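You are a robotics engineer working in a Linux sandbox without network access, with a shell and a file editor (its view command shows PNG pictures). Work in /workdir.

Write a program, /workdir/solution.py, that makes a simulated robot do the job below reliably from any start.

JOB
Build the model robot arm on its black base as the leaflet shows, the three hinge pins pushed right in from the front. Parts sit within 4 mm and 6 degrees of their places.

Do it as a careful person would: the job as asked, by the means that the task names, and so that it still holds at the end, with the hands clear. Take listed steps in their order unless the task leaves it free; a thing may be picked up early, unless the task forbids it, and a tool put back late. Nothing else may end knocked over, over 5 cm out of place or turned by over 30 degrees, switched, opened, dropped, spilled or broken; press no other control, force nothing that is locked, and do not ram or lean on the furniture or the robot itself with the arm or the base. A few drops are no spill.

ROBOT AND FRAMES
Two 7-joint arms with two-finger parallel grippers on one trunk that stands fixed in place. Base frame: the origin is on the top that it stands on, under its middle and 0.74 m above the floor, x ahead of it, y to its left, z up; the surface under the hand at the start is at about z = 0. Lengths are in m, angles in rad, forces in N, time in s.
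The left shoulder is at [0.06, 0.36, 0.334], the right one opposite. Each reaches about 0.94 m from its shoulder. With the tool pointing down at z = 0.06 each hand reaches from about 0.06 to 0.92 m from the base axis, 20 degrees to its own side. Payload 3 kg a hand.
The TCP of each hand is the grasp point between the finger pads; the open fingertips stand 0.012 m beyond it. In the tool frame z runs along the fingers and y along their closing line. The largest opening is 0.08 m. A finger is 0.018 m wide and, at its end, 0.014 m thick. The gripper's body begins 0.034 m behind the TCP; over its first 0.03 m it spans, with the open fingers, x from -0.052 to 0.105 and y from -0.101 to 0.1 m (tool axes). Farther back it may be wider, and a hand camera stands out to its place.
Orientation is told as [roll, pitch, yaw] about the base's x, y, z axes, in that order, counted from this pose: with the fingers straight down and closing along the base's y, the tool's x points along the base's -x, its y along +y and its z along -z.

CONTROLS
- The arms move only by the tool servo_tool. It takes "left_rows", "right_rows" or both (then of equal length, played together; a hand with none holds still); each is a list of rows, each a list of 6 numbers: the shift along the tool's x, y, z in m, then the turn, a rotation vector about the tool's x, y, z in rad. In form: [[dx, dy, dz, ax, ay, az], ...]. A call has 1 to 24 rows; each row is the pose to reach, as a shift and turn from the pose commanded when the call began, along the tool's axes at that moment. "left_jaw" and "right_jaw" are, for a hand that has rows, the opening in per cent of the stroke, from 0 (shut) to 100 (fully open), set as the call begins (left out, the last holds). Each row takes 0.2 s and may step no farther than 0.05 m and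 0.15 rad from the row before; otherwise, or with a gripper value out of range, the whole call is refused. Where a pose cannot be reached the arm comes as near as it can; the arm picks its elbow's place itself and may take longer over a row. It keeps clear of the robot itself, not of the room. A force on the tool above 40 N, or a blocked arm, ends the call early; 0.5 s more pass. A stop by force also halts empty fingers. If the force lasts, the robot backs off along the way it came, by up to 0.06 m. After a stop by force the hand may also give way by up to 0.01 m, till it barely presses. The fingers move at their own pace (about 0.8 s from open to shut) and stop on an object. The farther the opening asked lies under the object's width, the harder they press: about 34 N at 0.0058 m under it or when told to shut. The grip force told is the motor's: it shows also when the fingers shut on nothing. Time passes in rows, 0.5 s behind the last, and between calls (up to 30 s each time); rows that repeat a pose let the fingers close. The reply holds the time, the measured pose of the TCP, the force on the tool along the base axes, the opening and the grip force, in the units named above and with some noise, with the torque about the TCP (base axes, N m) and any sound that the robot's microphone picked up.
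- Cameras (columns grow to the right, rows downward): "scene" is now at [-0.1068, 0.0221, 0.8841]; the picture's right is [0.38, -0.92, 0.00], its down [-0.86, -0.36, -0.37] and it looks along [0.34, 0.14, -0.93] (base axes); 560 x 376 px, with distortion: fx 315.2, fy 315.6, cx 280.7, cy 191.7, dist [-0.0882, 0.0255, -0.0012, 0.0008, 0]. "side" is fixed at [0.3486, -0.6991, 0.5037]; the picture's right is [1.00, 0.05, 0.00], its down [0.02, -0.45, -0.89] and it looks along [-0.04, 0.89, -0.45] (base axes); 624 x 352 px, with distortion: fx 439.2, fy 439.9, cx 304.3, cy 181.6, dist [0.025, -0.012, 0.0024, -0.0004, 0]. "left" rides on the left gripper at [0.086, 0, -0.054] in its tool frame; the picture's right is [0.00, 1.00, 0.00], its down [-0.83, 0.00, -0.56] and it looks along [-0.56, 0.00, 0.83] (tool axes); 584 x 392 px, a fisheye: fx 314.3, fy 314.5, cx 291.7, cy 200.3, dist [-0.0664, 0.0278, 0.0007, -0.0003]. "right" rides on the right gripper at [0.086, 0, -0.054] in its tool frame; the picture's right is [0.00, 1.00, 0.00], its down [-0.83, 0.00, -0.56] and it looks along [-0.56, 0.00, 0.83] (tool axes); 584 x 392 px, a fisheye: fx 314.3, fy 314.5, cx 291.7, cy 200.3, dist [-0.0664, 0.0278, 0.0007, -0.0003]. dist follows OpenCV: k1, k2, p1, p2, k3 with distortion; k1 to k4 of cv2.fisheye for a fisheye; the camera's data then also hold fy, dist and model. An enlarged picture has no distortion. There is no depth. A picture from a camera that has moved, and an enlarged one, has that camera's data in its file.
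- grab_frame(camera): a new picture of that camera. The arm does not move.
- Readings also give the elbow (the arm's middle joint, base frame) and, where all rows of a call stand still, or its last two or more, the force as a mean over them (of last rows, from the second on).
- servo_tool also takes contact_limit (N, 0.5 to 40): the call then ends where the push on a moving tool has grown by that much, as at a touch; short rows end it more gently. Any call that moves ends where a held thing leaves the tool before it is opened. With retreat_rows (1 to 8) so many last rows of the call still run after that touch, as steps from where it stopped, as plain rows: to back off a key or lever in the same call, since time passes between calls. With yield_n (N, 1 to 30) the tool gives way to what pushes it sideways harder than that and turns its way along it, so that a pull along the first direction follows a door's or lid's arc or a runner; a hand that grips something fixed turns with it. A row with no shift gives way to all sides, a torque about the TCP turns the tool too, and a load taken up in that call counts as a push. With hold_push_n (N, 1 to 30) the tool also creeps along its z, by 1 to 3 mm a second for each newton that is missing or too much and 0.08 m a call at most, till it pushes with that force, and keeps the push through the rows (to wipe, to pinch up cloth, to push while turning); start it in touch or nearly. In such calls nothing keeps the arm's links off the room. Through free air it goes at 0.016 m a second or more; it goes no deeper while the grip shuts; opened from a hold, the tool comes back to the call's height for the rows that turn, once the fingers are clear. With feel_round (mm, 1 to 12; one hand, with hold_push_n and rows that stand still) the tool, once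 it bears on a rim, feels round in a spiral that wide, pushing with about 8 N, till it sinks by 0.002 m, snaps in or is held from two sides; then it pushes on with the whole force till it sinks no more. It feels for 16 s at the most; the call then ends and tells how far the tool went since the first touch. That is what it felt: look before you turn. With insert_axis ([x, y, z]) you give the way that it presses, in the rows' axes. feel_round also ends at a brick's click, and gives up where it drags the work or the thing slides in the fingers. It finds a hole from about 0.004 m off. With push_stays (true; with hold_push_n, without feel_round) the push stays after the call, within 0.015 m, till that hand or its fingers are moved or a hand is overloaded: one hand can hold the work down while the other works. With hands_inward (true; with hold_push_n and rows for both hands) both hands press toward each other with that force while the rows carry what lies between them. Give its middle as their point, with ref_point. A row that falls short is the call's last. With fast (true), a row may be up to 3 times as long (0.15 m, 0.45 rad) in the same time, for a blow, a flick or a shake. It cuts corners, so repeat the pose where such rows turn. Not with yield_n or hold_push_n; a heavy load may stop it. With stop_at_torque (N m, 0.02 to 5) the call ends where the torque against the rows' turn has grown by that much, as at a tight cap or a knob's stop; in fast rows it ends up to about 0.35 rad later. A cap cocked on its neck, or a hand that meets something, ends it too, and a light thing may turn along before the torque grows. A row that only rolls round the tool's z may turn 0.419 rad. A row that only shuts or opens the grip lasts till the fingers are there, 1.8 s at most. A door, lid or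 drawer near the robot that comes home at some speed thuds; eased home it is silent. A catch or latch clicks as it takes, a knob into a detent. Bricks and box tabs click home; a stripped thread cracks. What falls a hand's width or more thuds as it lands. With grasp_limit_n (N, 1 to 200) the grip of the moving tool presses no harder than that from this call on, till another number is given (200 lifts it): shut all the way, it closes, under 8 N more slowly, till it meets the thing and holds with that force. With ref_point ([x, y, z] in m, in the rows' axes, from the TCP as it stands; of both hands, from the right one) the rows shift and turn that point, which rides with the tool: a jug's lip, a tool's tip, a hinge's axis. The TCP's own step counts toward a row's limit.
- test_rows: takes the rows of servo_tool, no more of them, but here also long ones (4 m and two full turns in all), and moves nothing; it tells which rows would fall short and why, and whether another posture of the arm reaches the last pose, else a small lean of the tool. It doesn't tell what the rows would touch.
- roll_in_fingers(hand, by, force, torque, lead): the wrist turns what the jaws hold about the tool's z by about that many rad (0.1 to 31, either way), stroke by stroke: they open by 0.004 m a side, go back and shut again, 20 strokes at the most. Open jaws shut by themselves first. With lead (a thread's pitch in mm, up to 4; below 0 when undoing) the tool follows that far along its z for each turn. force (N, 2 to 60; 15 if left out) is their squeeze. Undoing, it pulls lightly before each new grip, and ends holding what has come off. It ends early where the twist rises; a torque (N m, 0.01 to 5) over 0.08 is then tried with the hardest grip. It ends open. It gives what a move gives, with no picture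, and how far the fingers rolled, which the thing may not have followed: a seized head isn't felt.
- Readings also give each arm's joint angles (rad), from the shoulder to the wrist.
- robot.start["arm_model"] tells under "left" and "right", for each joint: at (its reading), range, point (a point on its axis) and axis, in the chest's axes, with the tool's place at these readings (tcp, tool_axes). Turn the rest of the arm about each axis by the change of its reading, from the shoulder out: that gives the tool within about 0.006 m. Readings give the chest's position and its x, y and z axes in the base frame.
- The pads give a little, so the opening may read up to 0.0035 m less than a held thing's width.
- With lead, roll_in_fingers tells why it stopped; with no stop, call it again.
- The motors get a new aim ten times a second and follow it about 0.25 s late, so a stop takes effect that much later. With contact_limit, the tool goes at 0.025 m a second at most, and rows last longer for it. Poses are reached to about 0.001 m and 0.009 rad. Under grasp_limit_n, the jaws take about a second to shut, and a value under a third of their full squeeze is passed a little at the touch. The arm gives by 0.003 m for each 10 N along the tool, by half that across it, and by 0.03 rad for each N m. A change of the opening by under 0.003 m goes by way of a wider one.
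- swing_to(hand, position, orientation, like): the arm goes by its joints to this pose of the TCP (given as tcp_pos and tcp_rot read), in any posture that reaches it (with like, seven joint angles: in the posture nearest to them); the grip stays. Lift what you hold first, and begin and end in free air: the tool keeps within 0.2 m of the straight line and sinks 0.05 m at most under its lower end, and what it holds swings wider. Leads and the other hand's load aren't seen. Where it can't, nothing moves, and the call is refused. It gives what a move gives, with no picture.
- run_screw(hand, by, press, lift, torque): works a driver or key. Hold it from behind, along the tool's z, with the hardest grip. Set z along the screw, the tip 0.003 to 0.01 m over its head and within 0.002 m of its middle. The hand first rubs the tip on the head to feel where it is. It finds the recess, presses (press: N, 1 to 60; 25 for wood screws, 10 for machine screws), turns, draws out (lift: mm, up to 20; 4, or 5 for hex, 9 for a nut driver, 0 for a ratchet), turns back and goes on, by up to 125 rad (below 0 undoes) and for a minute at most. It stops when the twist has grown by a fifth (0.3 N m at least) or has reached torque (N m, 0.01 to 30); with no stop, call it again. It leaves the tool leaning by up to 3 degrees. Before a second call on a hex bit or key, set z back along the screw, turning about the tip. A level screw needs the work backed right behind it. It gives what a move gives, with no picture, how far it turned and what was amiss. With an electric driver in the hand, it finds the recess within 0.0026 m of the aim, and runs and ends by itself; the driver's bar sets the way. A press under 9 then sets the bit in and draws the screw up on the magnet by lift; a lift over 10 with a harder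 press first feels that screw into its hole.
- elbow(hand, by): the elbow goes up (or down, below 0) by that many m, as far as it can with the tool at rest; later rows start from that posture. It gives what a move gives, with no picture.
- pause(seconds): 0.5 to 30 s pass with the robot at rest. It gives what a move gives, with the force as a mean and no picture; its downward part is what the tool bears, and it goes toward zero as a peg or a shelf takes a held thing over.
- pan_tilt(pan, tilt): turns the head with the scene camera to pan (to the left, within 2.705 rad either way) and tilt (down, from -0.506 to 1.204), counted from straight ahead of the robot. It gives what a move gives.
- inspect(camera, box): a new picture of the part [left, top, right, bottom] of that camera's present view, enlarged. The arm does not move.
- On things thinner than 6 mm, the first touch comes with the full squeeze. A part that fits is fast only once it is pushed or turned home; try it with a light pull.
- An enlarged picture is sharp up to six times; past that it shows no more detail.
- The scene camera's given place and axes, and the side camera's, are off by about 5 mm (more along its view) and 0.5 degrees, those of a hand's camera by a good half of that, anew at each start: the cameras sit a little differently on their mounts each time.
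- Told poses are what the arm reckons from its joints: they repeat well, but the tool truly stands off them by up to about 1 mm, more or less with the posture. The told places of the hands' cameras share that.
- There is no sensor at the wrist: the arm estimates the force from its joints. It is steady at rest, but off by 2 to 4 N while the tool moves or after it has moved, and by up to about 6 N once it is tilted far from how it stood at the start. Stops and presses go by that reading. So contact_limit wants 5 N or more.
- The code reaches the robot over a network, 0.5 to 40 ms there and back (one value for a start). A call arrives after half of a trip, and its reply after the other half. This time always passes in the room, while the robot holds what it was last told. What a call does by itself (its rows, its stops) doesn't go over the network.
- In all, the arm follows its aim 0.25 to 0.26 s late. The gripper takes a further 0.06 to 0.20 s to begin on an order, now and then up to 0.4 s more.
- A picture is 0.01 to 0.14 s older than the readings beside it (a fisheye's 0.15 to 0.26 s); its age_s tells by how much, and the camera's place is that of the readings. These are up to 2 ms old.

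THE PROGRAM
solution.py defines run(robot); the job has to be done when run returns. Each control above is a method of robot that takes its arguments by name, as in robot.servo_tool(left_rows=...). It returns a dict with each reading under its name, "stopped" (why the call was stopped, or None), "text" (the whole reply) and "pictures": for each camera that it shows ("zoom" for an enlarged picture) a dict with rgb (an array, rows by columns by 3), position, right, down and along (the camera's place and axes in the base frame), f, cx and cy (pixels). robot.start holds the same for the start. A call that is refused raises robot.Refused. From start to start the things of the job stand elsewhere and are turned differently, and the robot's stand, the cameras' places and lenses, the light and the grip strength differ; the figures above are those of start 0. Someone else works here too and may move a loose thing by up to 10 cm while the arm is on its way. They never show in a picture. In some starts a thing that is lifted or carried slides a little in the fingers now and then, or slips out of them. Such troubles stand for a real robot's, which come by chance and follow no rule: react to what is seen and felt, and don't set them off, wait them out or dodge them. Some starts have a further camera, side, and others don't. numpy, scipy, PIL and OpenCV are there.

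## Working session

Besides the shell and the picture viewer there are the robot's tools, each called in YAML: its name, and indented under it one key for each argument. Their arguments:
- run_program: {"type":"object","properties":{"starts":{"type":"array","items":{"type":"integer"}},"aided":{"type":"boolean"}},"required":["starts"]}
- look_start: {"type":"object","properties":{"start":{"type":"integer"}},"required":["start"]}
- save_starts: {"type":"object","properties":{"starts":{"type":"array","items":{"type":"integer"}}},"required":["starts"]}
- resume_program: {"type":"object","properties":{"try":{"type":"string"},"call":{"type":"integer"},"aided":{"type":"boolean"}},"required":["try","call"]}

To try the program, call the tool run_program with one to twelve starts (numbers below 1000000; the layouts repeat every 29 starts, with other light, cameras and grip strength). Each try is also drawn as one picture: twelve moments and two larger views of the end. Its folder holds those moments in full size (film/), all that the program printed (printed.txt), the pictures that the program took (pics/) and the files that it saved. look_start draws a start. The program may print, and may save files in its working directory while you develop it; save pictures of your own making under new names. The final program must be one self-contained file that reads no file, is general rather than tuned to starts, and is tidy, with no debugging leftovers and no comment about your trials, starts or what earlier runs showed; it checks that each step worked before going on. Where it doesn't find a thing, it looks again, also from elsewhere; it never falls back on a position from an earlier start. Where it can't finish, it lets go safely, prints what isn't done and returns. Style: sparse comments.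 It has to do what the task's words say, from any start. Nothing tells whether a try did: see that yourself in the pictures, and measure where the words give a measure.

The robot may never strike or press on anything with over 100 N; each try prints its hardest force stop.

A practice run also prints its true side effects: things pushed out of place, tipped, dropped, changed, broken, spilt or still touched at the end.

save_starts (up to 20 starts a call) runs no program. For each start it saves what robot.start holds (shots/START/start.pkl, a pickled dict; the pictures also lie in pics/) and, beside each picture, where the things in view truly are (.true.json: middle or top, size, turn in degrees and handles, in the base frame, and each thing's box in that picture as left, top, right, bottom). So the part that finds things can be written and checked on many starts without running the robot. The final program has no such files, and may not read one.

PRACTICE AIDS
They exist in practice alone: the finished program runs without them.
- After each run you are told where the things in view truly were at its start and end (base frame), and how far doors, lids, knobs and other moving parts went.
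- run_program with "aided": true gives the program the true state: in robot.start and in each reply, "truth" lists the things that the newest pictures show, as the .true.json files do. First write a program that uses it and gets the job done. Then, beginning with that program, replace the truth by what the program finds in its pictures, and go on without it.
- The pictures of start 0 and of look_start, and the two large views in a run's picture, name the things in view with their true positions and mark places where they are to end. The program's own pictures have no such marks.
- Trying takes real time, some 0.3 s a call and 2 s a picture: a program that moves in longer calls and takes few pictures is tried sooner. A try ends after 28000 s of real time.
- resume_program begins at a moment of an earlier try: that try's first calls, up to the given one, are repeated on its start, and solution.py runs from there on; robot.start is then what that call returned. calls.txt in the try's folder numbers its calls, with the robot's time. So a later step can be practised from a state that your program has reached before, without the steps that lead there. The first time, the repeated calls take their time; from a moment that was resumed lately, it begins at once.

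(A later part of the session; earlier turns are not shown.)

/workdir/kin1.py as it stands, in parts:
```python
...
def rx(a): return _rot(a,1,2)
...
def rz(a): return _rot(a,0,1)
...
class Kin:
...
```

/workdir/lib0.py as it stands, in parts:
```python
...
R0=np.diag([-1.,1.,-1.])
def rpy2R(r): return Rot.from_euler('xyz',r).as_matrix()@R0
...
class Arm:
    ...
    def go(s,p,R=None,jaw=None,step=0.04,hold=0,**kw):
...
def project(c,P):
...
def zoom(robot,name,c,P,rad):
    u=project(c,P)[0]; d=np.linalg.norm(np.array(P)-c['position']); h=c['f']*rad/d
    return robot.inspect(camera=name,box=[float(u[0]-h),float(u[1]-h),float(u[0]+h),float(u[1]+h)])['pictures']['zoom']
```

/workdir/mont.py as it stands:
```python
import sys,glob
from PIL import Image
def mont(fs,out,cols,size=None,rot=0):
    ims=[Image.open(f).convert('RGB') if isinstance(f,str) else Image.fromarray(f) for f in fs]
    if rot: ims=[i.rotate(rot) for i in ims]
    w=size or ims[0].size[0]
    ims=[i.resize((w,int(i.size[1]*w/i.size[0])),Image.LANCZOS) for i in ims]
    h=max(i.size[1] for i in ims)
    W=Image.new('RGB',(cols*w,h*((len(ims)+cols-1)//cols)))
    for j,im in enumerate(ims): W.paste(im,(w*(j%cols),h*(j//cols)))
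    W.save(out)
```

View /workdir/pics/a.png

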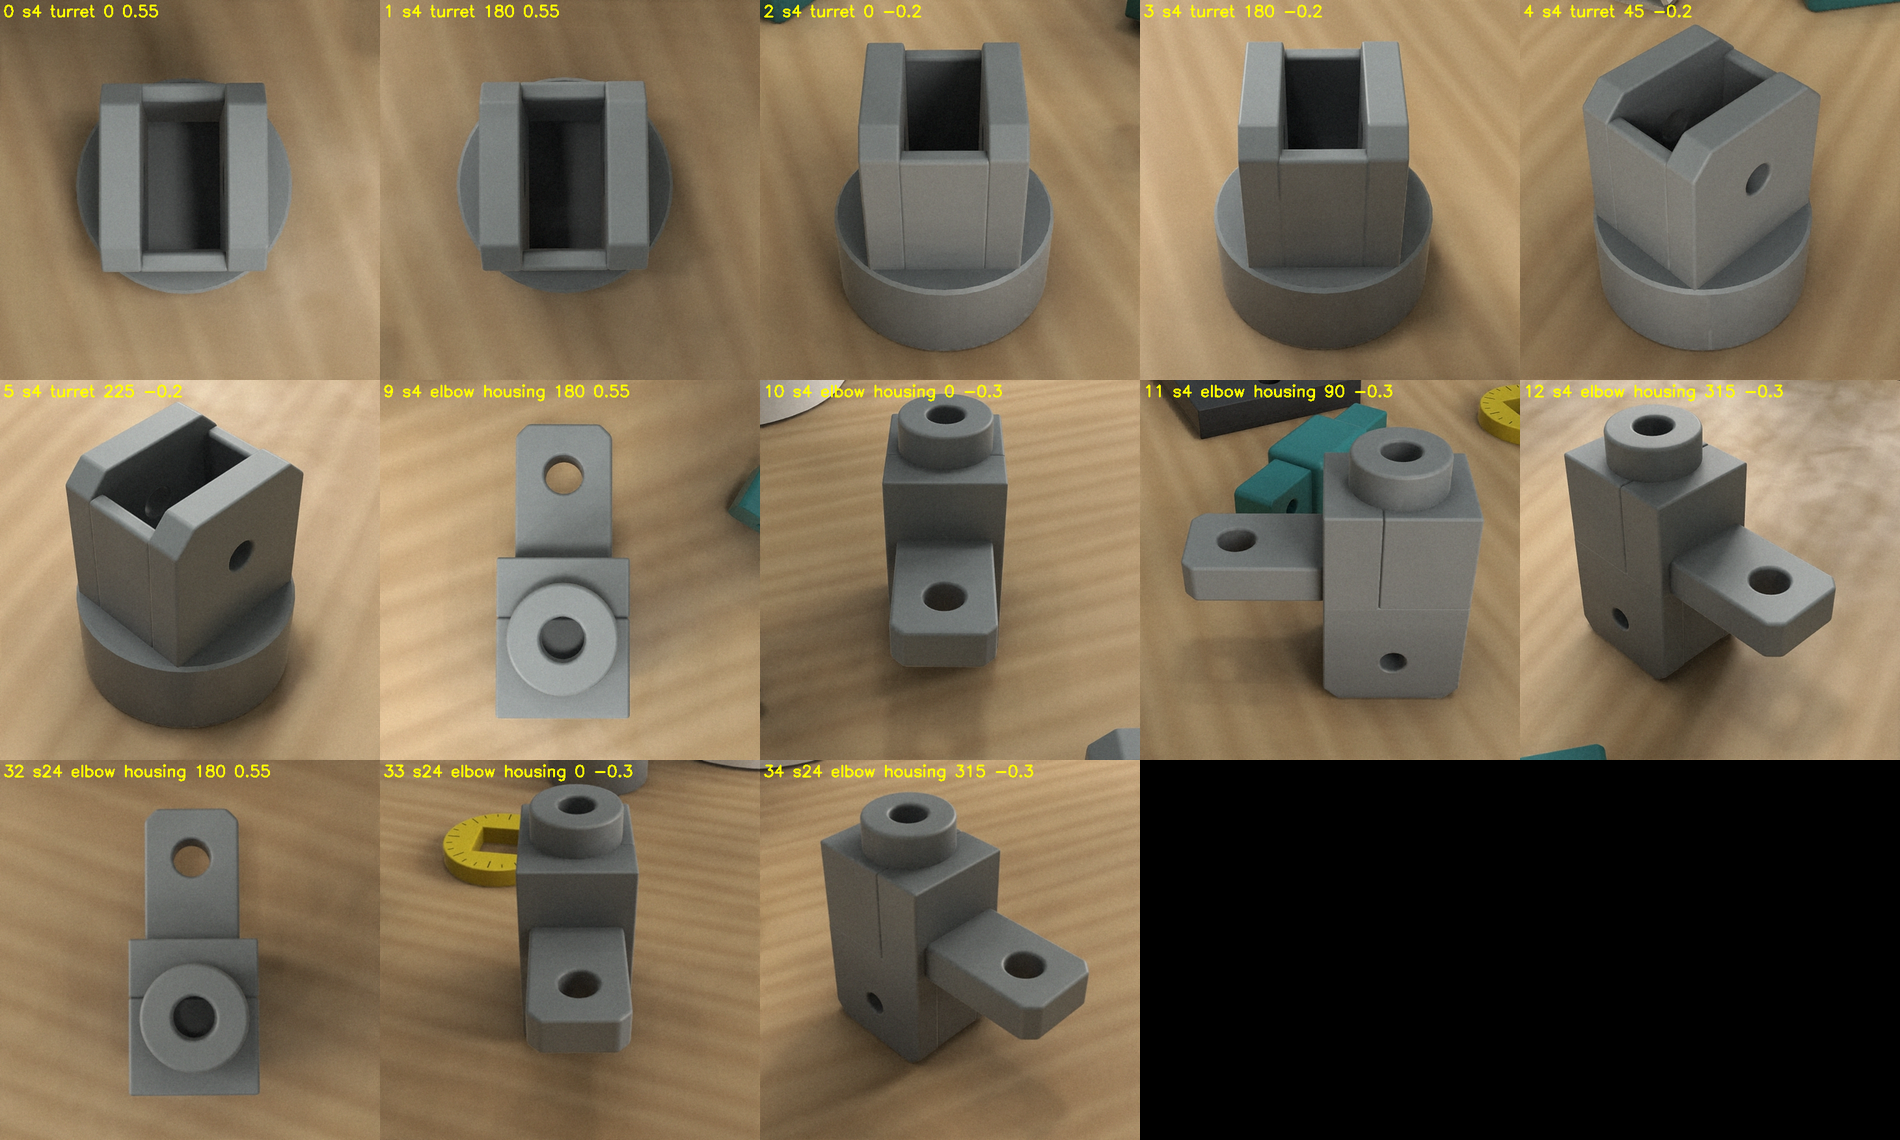

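View /workdir/pics/b.png

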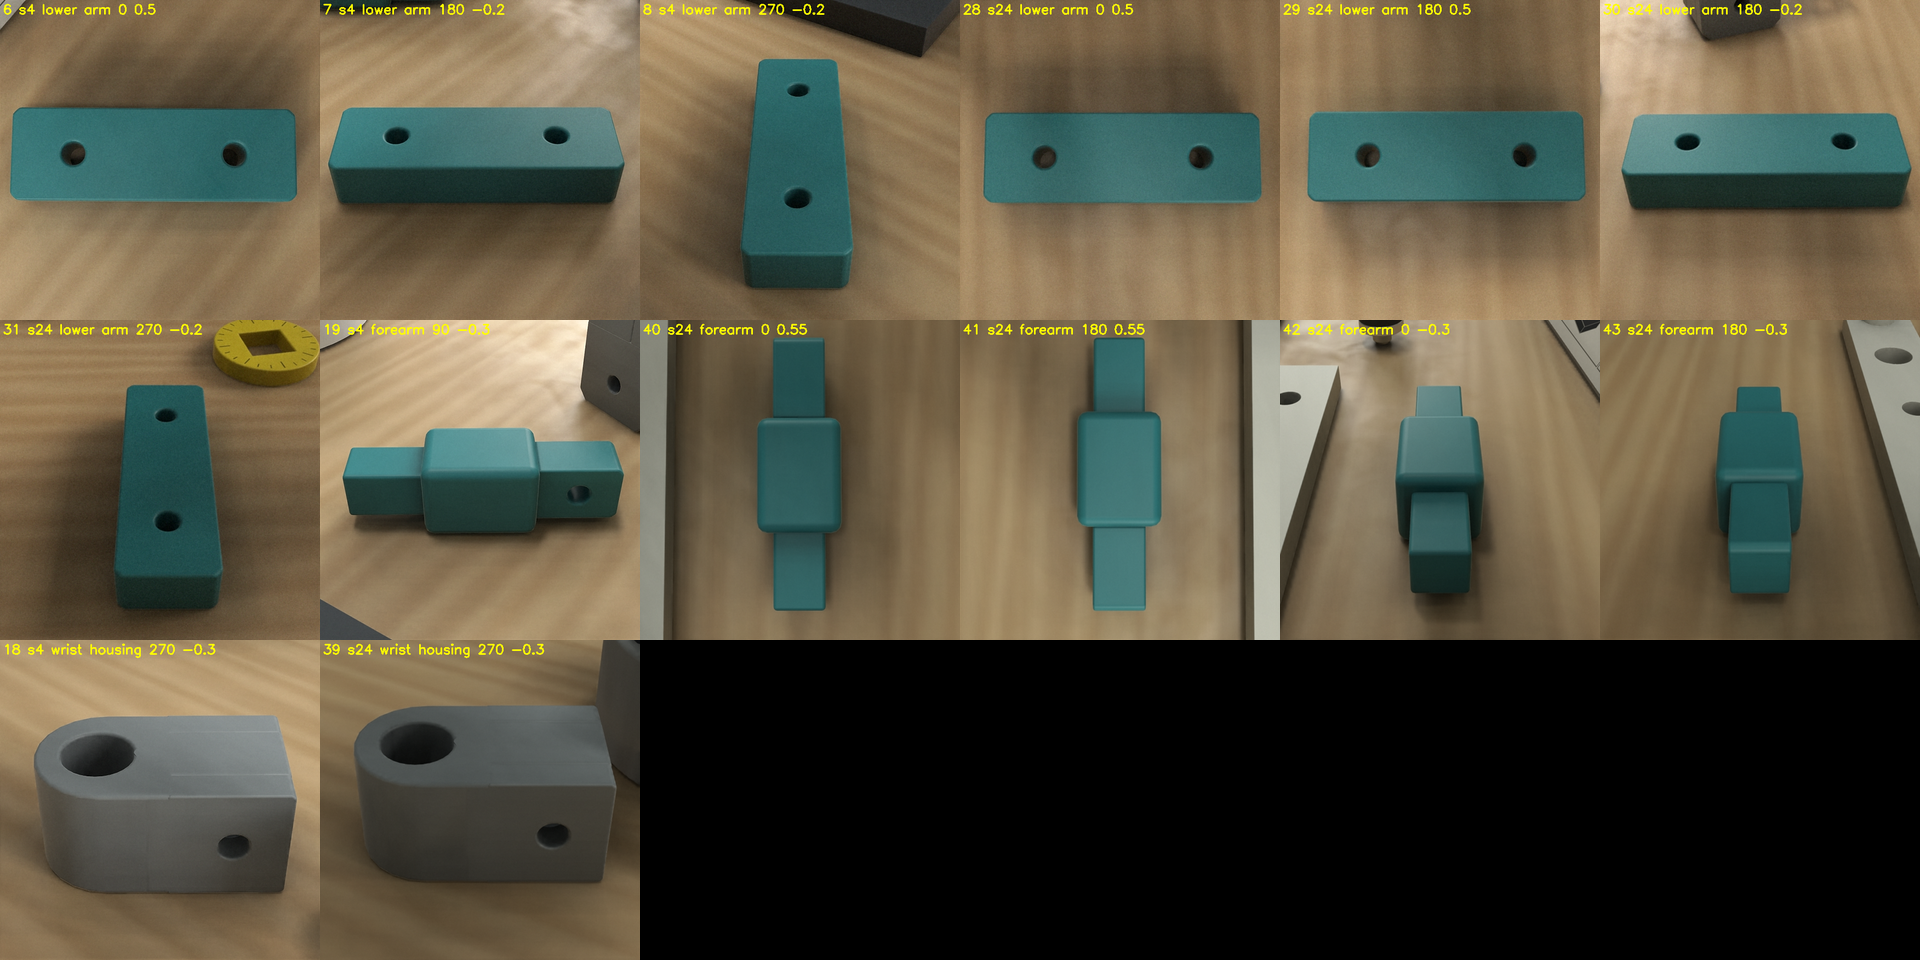

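View /workdir/pics/c.png

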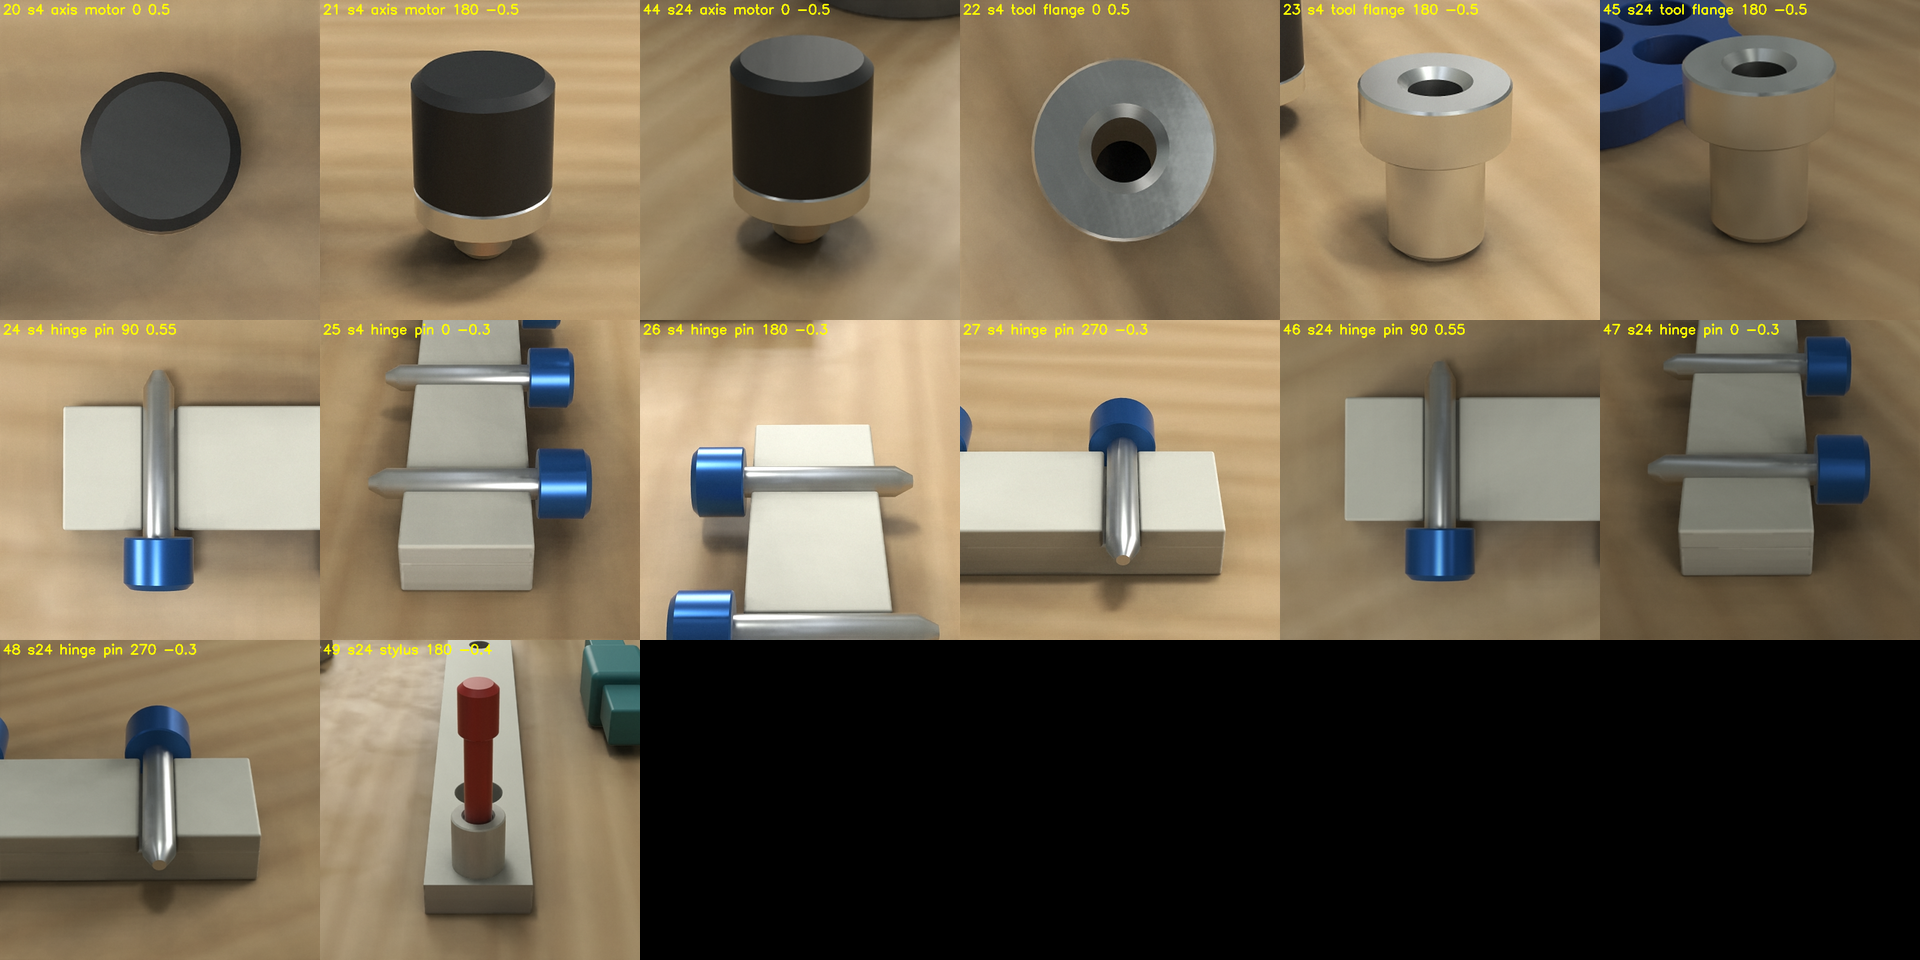

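```bash
cd /workdir; ls -la --time-style=full-iso runs/007_start4/pics | sed -n '4p;14p;$p'; ls -la --time-style=full-iso runs/007_start24/pics | sed -n '4p;14p;$p'
cat lib0.py kin1.py > solution.py; cat >> solution.py <<'E'
_f=open('log.txt','w')
import builtins
def print(*a): builtins.print(*a,file=_f,flush=True)
def run(robot):
    A={n:Arm(robot,n) for n in('left','right')}; K={n:Kin(robot.start,n) for n in A}
    T={}
    for t in robot.start['truth']: T.setdefault(t['name'],t)
    L,R=A['left'],A['right']
    L.go([0.45,0.45,0.35])
    c=robot.start['pictures']['side']
    p=np.array([0.45,-0.15,0.25]); v=p+[0,0,0.06]-c['position']; el=np.arctan2(-v[2],np.hypot(v[0],v[1])); az=np.arctan2(v[1],v[0])
    R.go([0.45,-0.15,0.33])
    for i,yaw in enumerate((0,np.pi/2,np.pi,-np.pi/2)):
        Rr=rz(az-np.pi/2)@rx(-el)@rz(yaw)@R0
        if i==3: R.go(p,rz(np.pi/2)@R0); R.go(p,R0)
        r=R.go(p,Rr,hold=3,jaw=100 if i<2 else 30); print('POSE',r['right_tcp_pos'],r['right_tcp_rot'],r['right_grip_width'],r['right_joint angles'])
        zoom(robot,'side',c,p-Rr[:,2]*0.06,0.13)
        if i!=2: zoom(robot,'side',c,p-Rr[:,2]*0.015,0.06)
    robot.grab_frame(camera='right')
    r=robot.grab_frame(camera='scene'); print(r['text'])
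    R.go([0.45,-0.2,0.35],R0,jaw=70)
    b=T['model base']; yaw=np.radians(b['yaw']); P=np.array(b['centre'])+rz(yaw)@[0.006,0,0]; P[2]=0.052
    G=rz(yaw+np.pi)@R0
    R.go(P+[0,0,0.15],G); r=R.go(P,G,hold=2,contact_limit=10); print(r['text'])
    robot.grab_frame(camera='right')
    r=R.go(P,G,hold=6,jaw=0); print(r['text'])
    r=R.go(P+[0,0,0.03],hold=5,step=0.005); print(r['text'])
    r=R.go(P+[0.06,0.0,0.03],rz(yaw+np.pi-1.2)@R0,hold=3); print(r['text'])
    r=R.go(P+[0.06,0.0,0.0],step=0.005); r=R.go(R.p,hold=5,jaw=70); R.go(R.p+[0,0,0.2])
E
```

```text
-rw-r--r-- 1 agent agent    270 1970-01-01 00:00:00.000000000 +0000 000_left.json
-rw-r--r-- 1 agent agent    197 1970-01-01 00:00:00.000000000 +0000 015_zoom.json
-rw-r--r-- 1 agent agent 400335 1970-01-01 00:00:00.000000000 +0000 181_zoom.png
-rw-r--r-- 1 agent agent    270 1970-01-01 00:00:00.000000000 +0000 000_left.json
-rw-r--r-- 1 agent agent    197 1970-01-01 00:00:00.000000000 +0000 016_zoom.json
-rw-r--r-- 1 agent agent 334621 1970-01-01 00:00:00.000000000 +0000 150_zoom.png
```

run_program:
  starts: [0]
  aided: true

```text
start 0: the program ran to its end; ended at 51 s after 27 calls; force stops 0; side effects: none; picture: runs/008_start0/film.png
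truly, at the start (base frame, m): model base middle [0.298, 0.176, 0.032], turned -122.0 degrees; dial ring middle [0.427, 0.341, 0.005], turned -165.0 degrees; turret middle [0.162, 0.505, 0.035], turned 41.0 degrees; lower arm middle [0.27, 0.358, 0.01], turned -86.0 degrees; elbow housing middle [0.286, 0.487, 0.045], turned -56.0 degrees; forearm middle [0.122, -0.168, 0.016], turned 112.0 degrees; wrist housing middle [0.088, 0.131, 0.018], turned 106.0 degrees; hinge pin middle [0.324, -0.006, 0.014], turned -74.0 degrees; hinge pin middle [0.339, -0.055, 0.014], turned -74.0 degrees; hinge pin middle [0.352, -0.102, 0.014], turned -74.0 degrees; axis motor middle [0.333, -0.189, 0.02], turned 30.0 degrees; axis motor middle [0.107, 0.22, 0.02], turned -47.0 degrees; axis motor middle [0.251, -0.043, 0.02], turned 31.0 degrees; tool flange middle [0.413, 0.126, 0.018], turned 53.0 degrees; stylus middle [0.453, -0.227, 0.046], turned -85.0 degrees; leaflet middle [0.621, 0.072, 0.133], turned -82.0 degrees
truly, at the end (base frame, m): model base middle [0.36, 0.17, 0.032], turned 169.0 degrees; dial ring middle [0.427, 0.341, 0.005], turned -165.0 degrees; turret middle [0.162, 0.505, 0.035], turned 41.0 degrees; lower arm middle [0.27, 0.358, 0.01], turned -86.0 degrees; elbow housing middle [0.286, 0.487, 0.045], turned -56.0 degrees; forearm middle [0.122, -0.168, 0.016], turned 112.0 degrees; wrist housing middle [0.088, 0.131, 0.018], turned 106.0 degrees; hinge pin middle [0.324, -0.006, 0.014], turned -74.0 degrees; hinge pin middle [0.339, -0.055, 0.014], turned -74.0 degrees; hinge pin middle [0.352, -0.102, 0.014], turned -74.0 degrees; axis motor middle [0.333, -0.189, 0.02], turned 30.0 degrees; axis motor middle [0.107, 0.22, 0.02], turned -47.0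 degrees; axis motor middle [0.251, -0.043, 0.02], turned 31.0 degrees; tool flange middle [0.414, 0.093, 0.018], turned 53.0 degrees; stylus middle [0.453, -0.227, 0.046], turned -85.0 degrees; leaflet middle [0.621, 0.072, 0.133], turned -82.0 degrees
```

```bash
cd /workdir; grep -E "POSE|right_(tcp|mean|grip|wrist)|stop" runs/008*/log.txt; python3 - <<'E'
from mont import *
mont(sorted(glob.glob('/workdir/runs/008_start0/pics/*zoom.png')),'pics/a.png',4,480)
E
```

```text
POSE [0.4502, -0.15, 0.2503] [-0.333, -0.003, -0.181] 0.0799 [0.403, -0.079, 0.176, 2.356, -0.257, 1.107, 0.904]
POSE [0.4503, -0.1504, 0.2496] [0.0, 0.335, 1.391] 0.0799 [0.443, -0.077, 0.136, 2.356, -0.258, 1.11, -0.668]
POSE [0.4504, -0.1504, 0.2497] [0.335, 0.003, 2.958] 0.0245 [0.485, -0.077, 0.096, 2.356, -0.264, 1.11, -2.231]
POSE [0.4502, -0.151, 0.2497] [0.0, -0.335, -1.753] 0.0245 [-0.864, -0.492, 1.391, 2.356, 0.243, 1.107, 2.07]
right_tcp_pos: [0.295, 0.1709, 0.0518]
right_tcp_rot: [-0.003, 0.002, 1.009]
right_mean force: [-0.67, 1.38, -0.09]
right_wrist_torque: [-0.16, 0.05, -0.06]
right_grip_width: 0.0564
right_grip_force: 0.2
right_tcp_pos: [0.2952, 0.1709, 0.052]
right_tcp_rot: [0.0, 0.0, 1.012]
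right_mean force: [-0.01, 1.08, -0.43]
right_wrist_torque: [-0.44, -0.19, -0.21]
right_grip_width: 0.0241
right_grip_force: 33.5
right_tcp_pos: [0.2951, 0.1702, 0.0815]
right_tcp_rot: [0.0, 0.005, 1.011]
right_mean force: [-0.78, 2.33, -25.91]
right_wrist_torque: [-0.39, -0.01, -0.14]
right_grip_width: 0.0241
right_grip_force: 33.9
right_tcp_pos: [0.3548, 0.1708, 0.0818]
right_tcp_rot: [0.003, 0.003, -0.188]
right_mean force: [-0.54, 1.09, -26.39]
right_wrist_torque: [-0.08, -0.01, -0.1]
right_grip_width: 0.0241
right_grip_force: 34.3
```

View /workdir/pics/a.png

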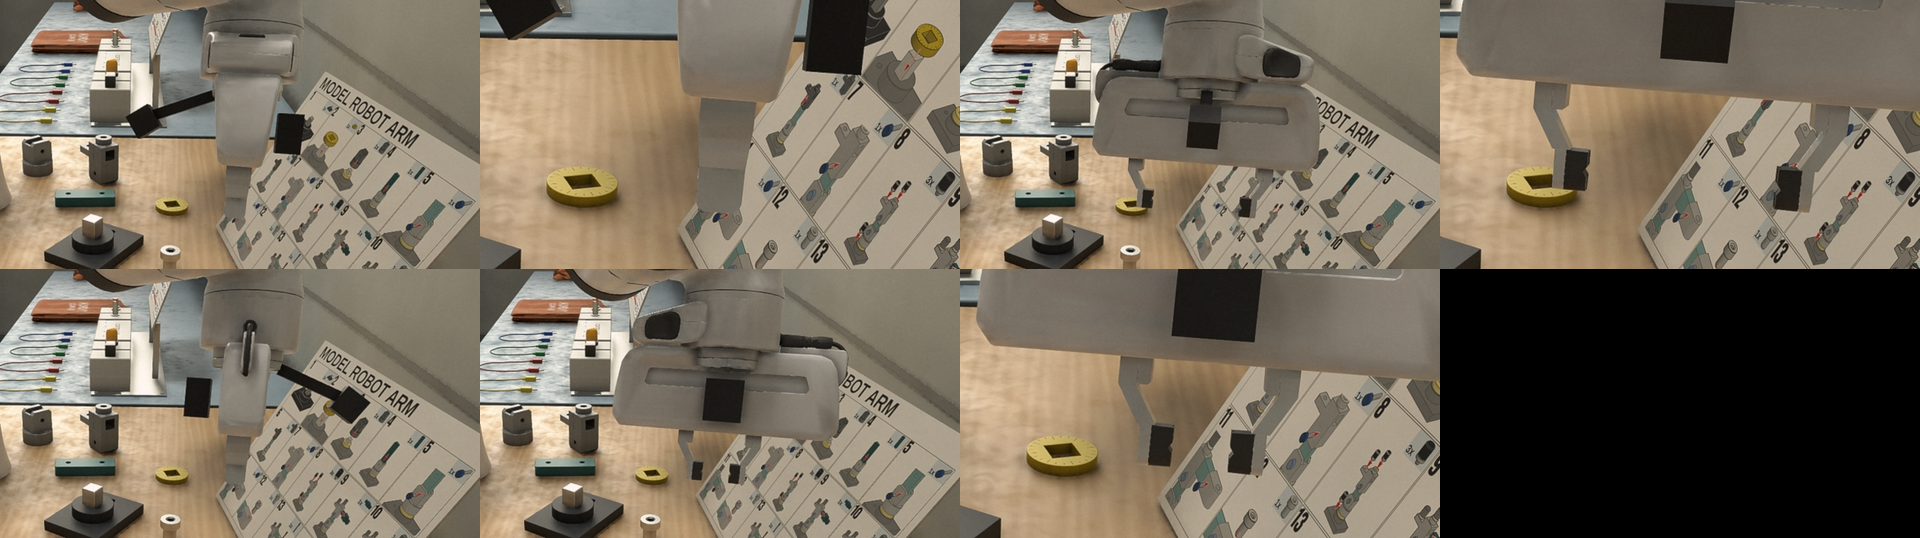

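```bash
cd /workdir
python3 - <<'E'
import glob,json,cv2,numpy as np
from lib0 import *
fs=sorted(glob.glob('/workdir/runs/008_start0/pics/*zoom.png'))
poses={0:([0.4502, -0.15, 0.2503],[-0.333, -0.003, -0.181],0),5:([0.4502, -0.151, 0.2497],[0.0, -0.335, -1.753],1),6:([0.4502, -0.151, 0.2497],[0.0, -0.335, -1.753],1)}
out=[]
for i,(p,r,ax) in poses.items():
    c=json.load(open(fs[i][:-3]+'json')); im=cv2.resize(cv2.imread(fs[i]),None,fx=2,fy=2,interpolation=cv2.INTER_CUBIC); R=rpy2R(r)
    im=np.clip(im*1.3,0,255).astype(np.uint8)
    def U(a,z):
        v=np.zeros(3); v[ax]=a; v[2]=z; return tuple(int(x) for x in (project(c,p+R@v/1000)[0]+.5)*2)
    st=20 if i!=6 else 10
    for a in range(-120,121,st):
        cv2.line(im,U(a,20),U(a,-180),(0,255,0) if a else (0,0,255),1); cv2.putText(im,str(a),U(a,24),0,0.45,(0,0,255))
    for z in range(-180,21,st):
        cv2.line(im,U(-120,z),U(120,z),(0,255,0) if z else (0,0,255),1); cv2.putText(im,str(z),U(120 if i!=6 else 50,z),0,0.45,(0,0,255))
    x=U(0,0)[0]; x=min(max(x-330,0),im.shape[1]-660); out.append(im[:,x:x+660])
cv2.imwrite('pics/a.png',np.hstack(out))
E
```

```text
(no output)
```

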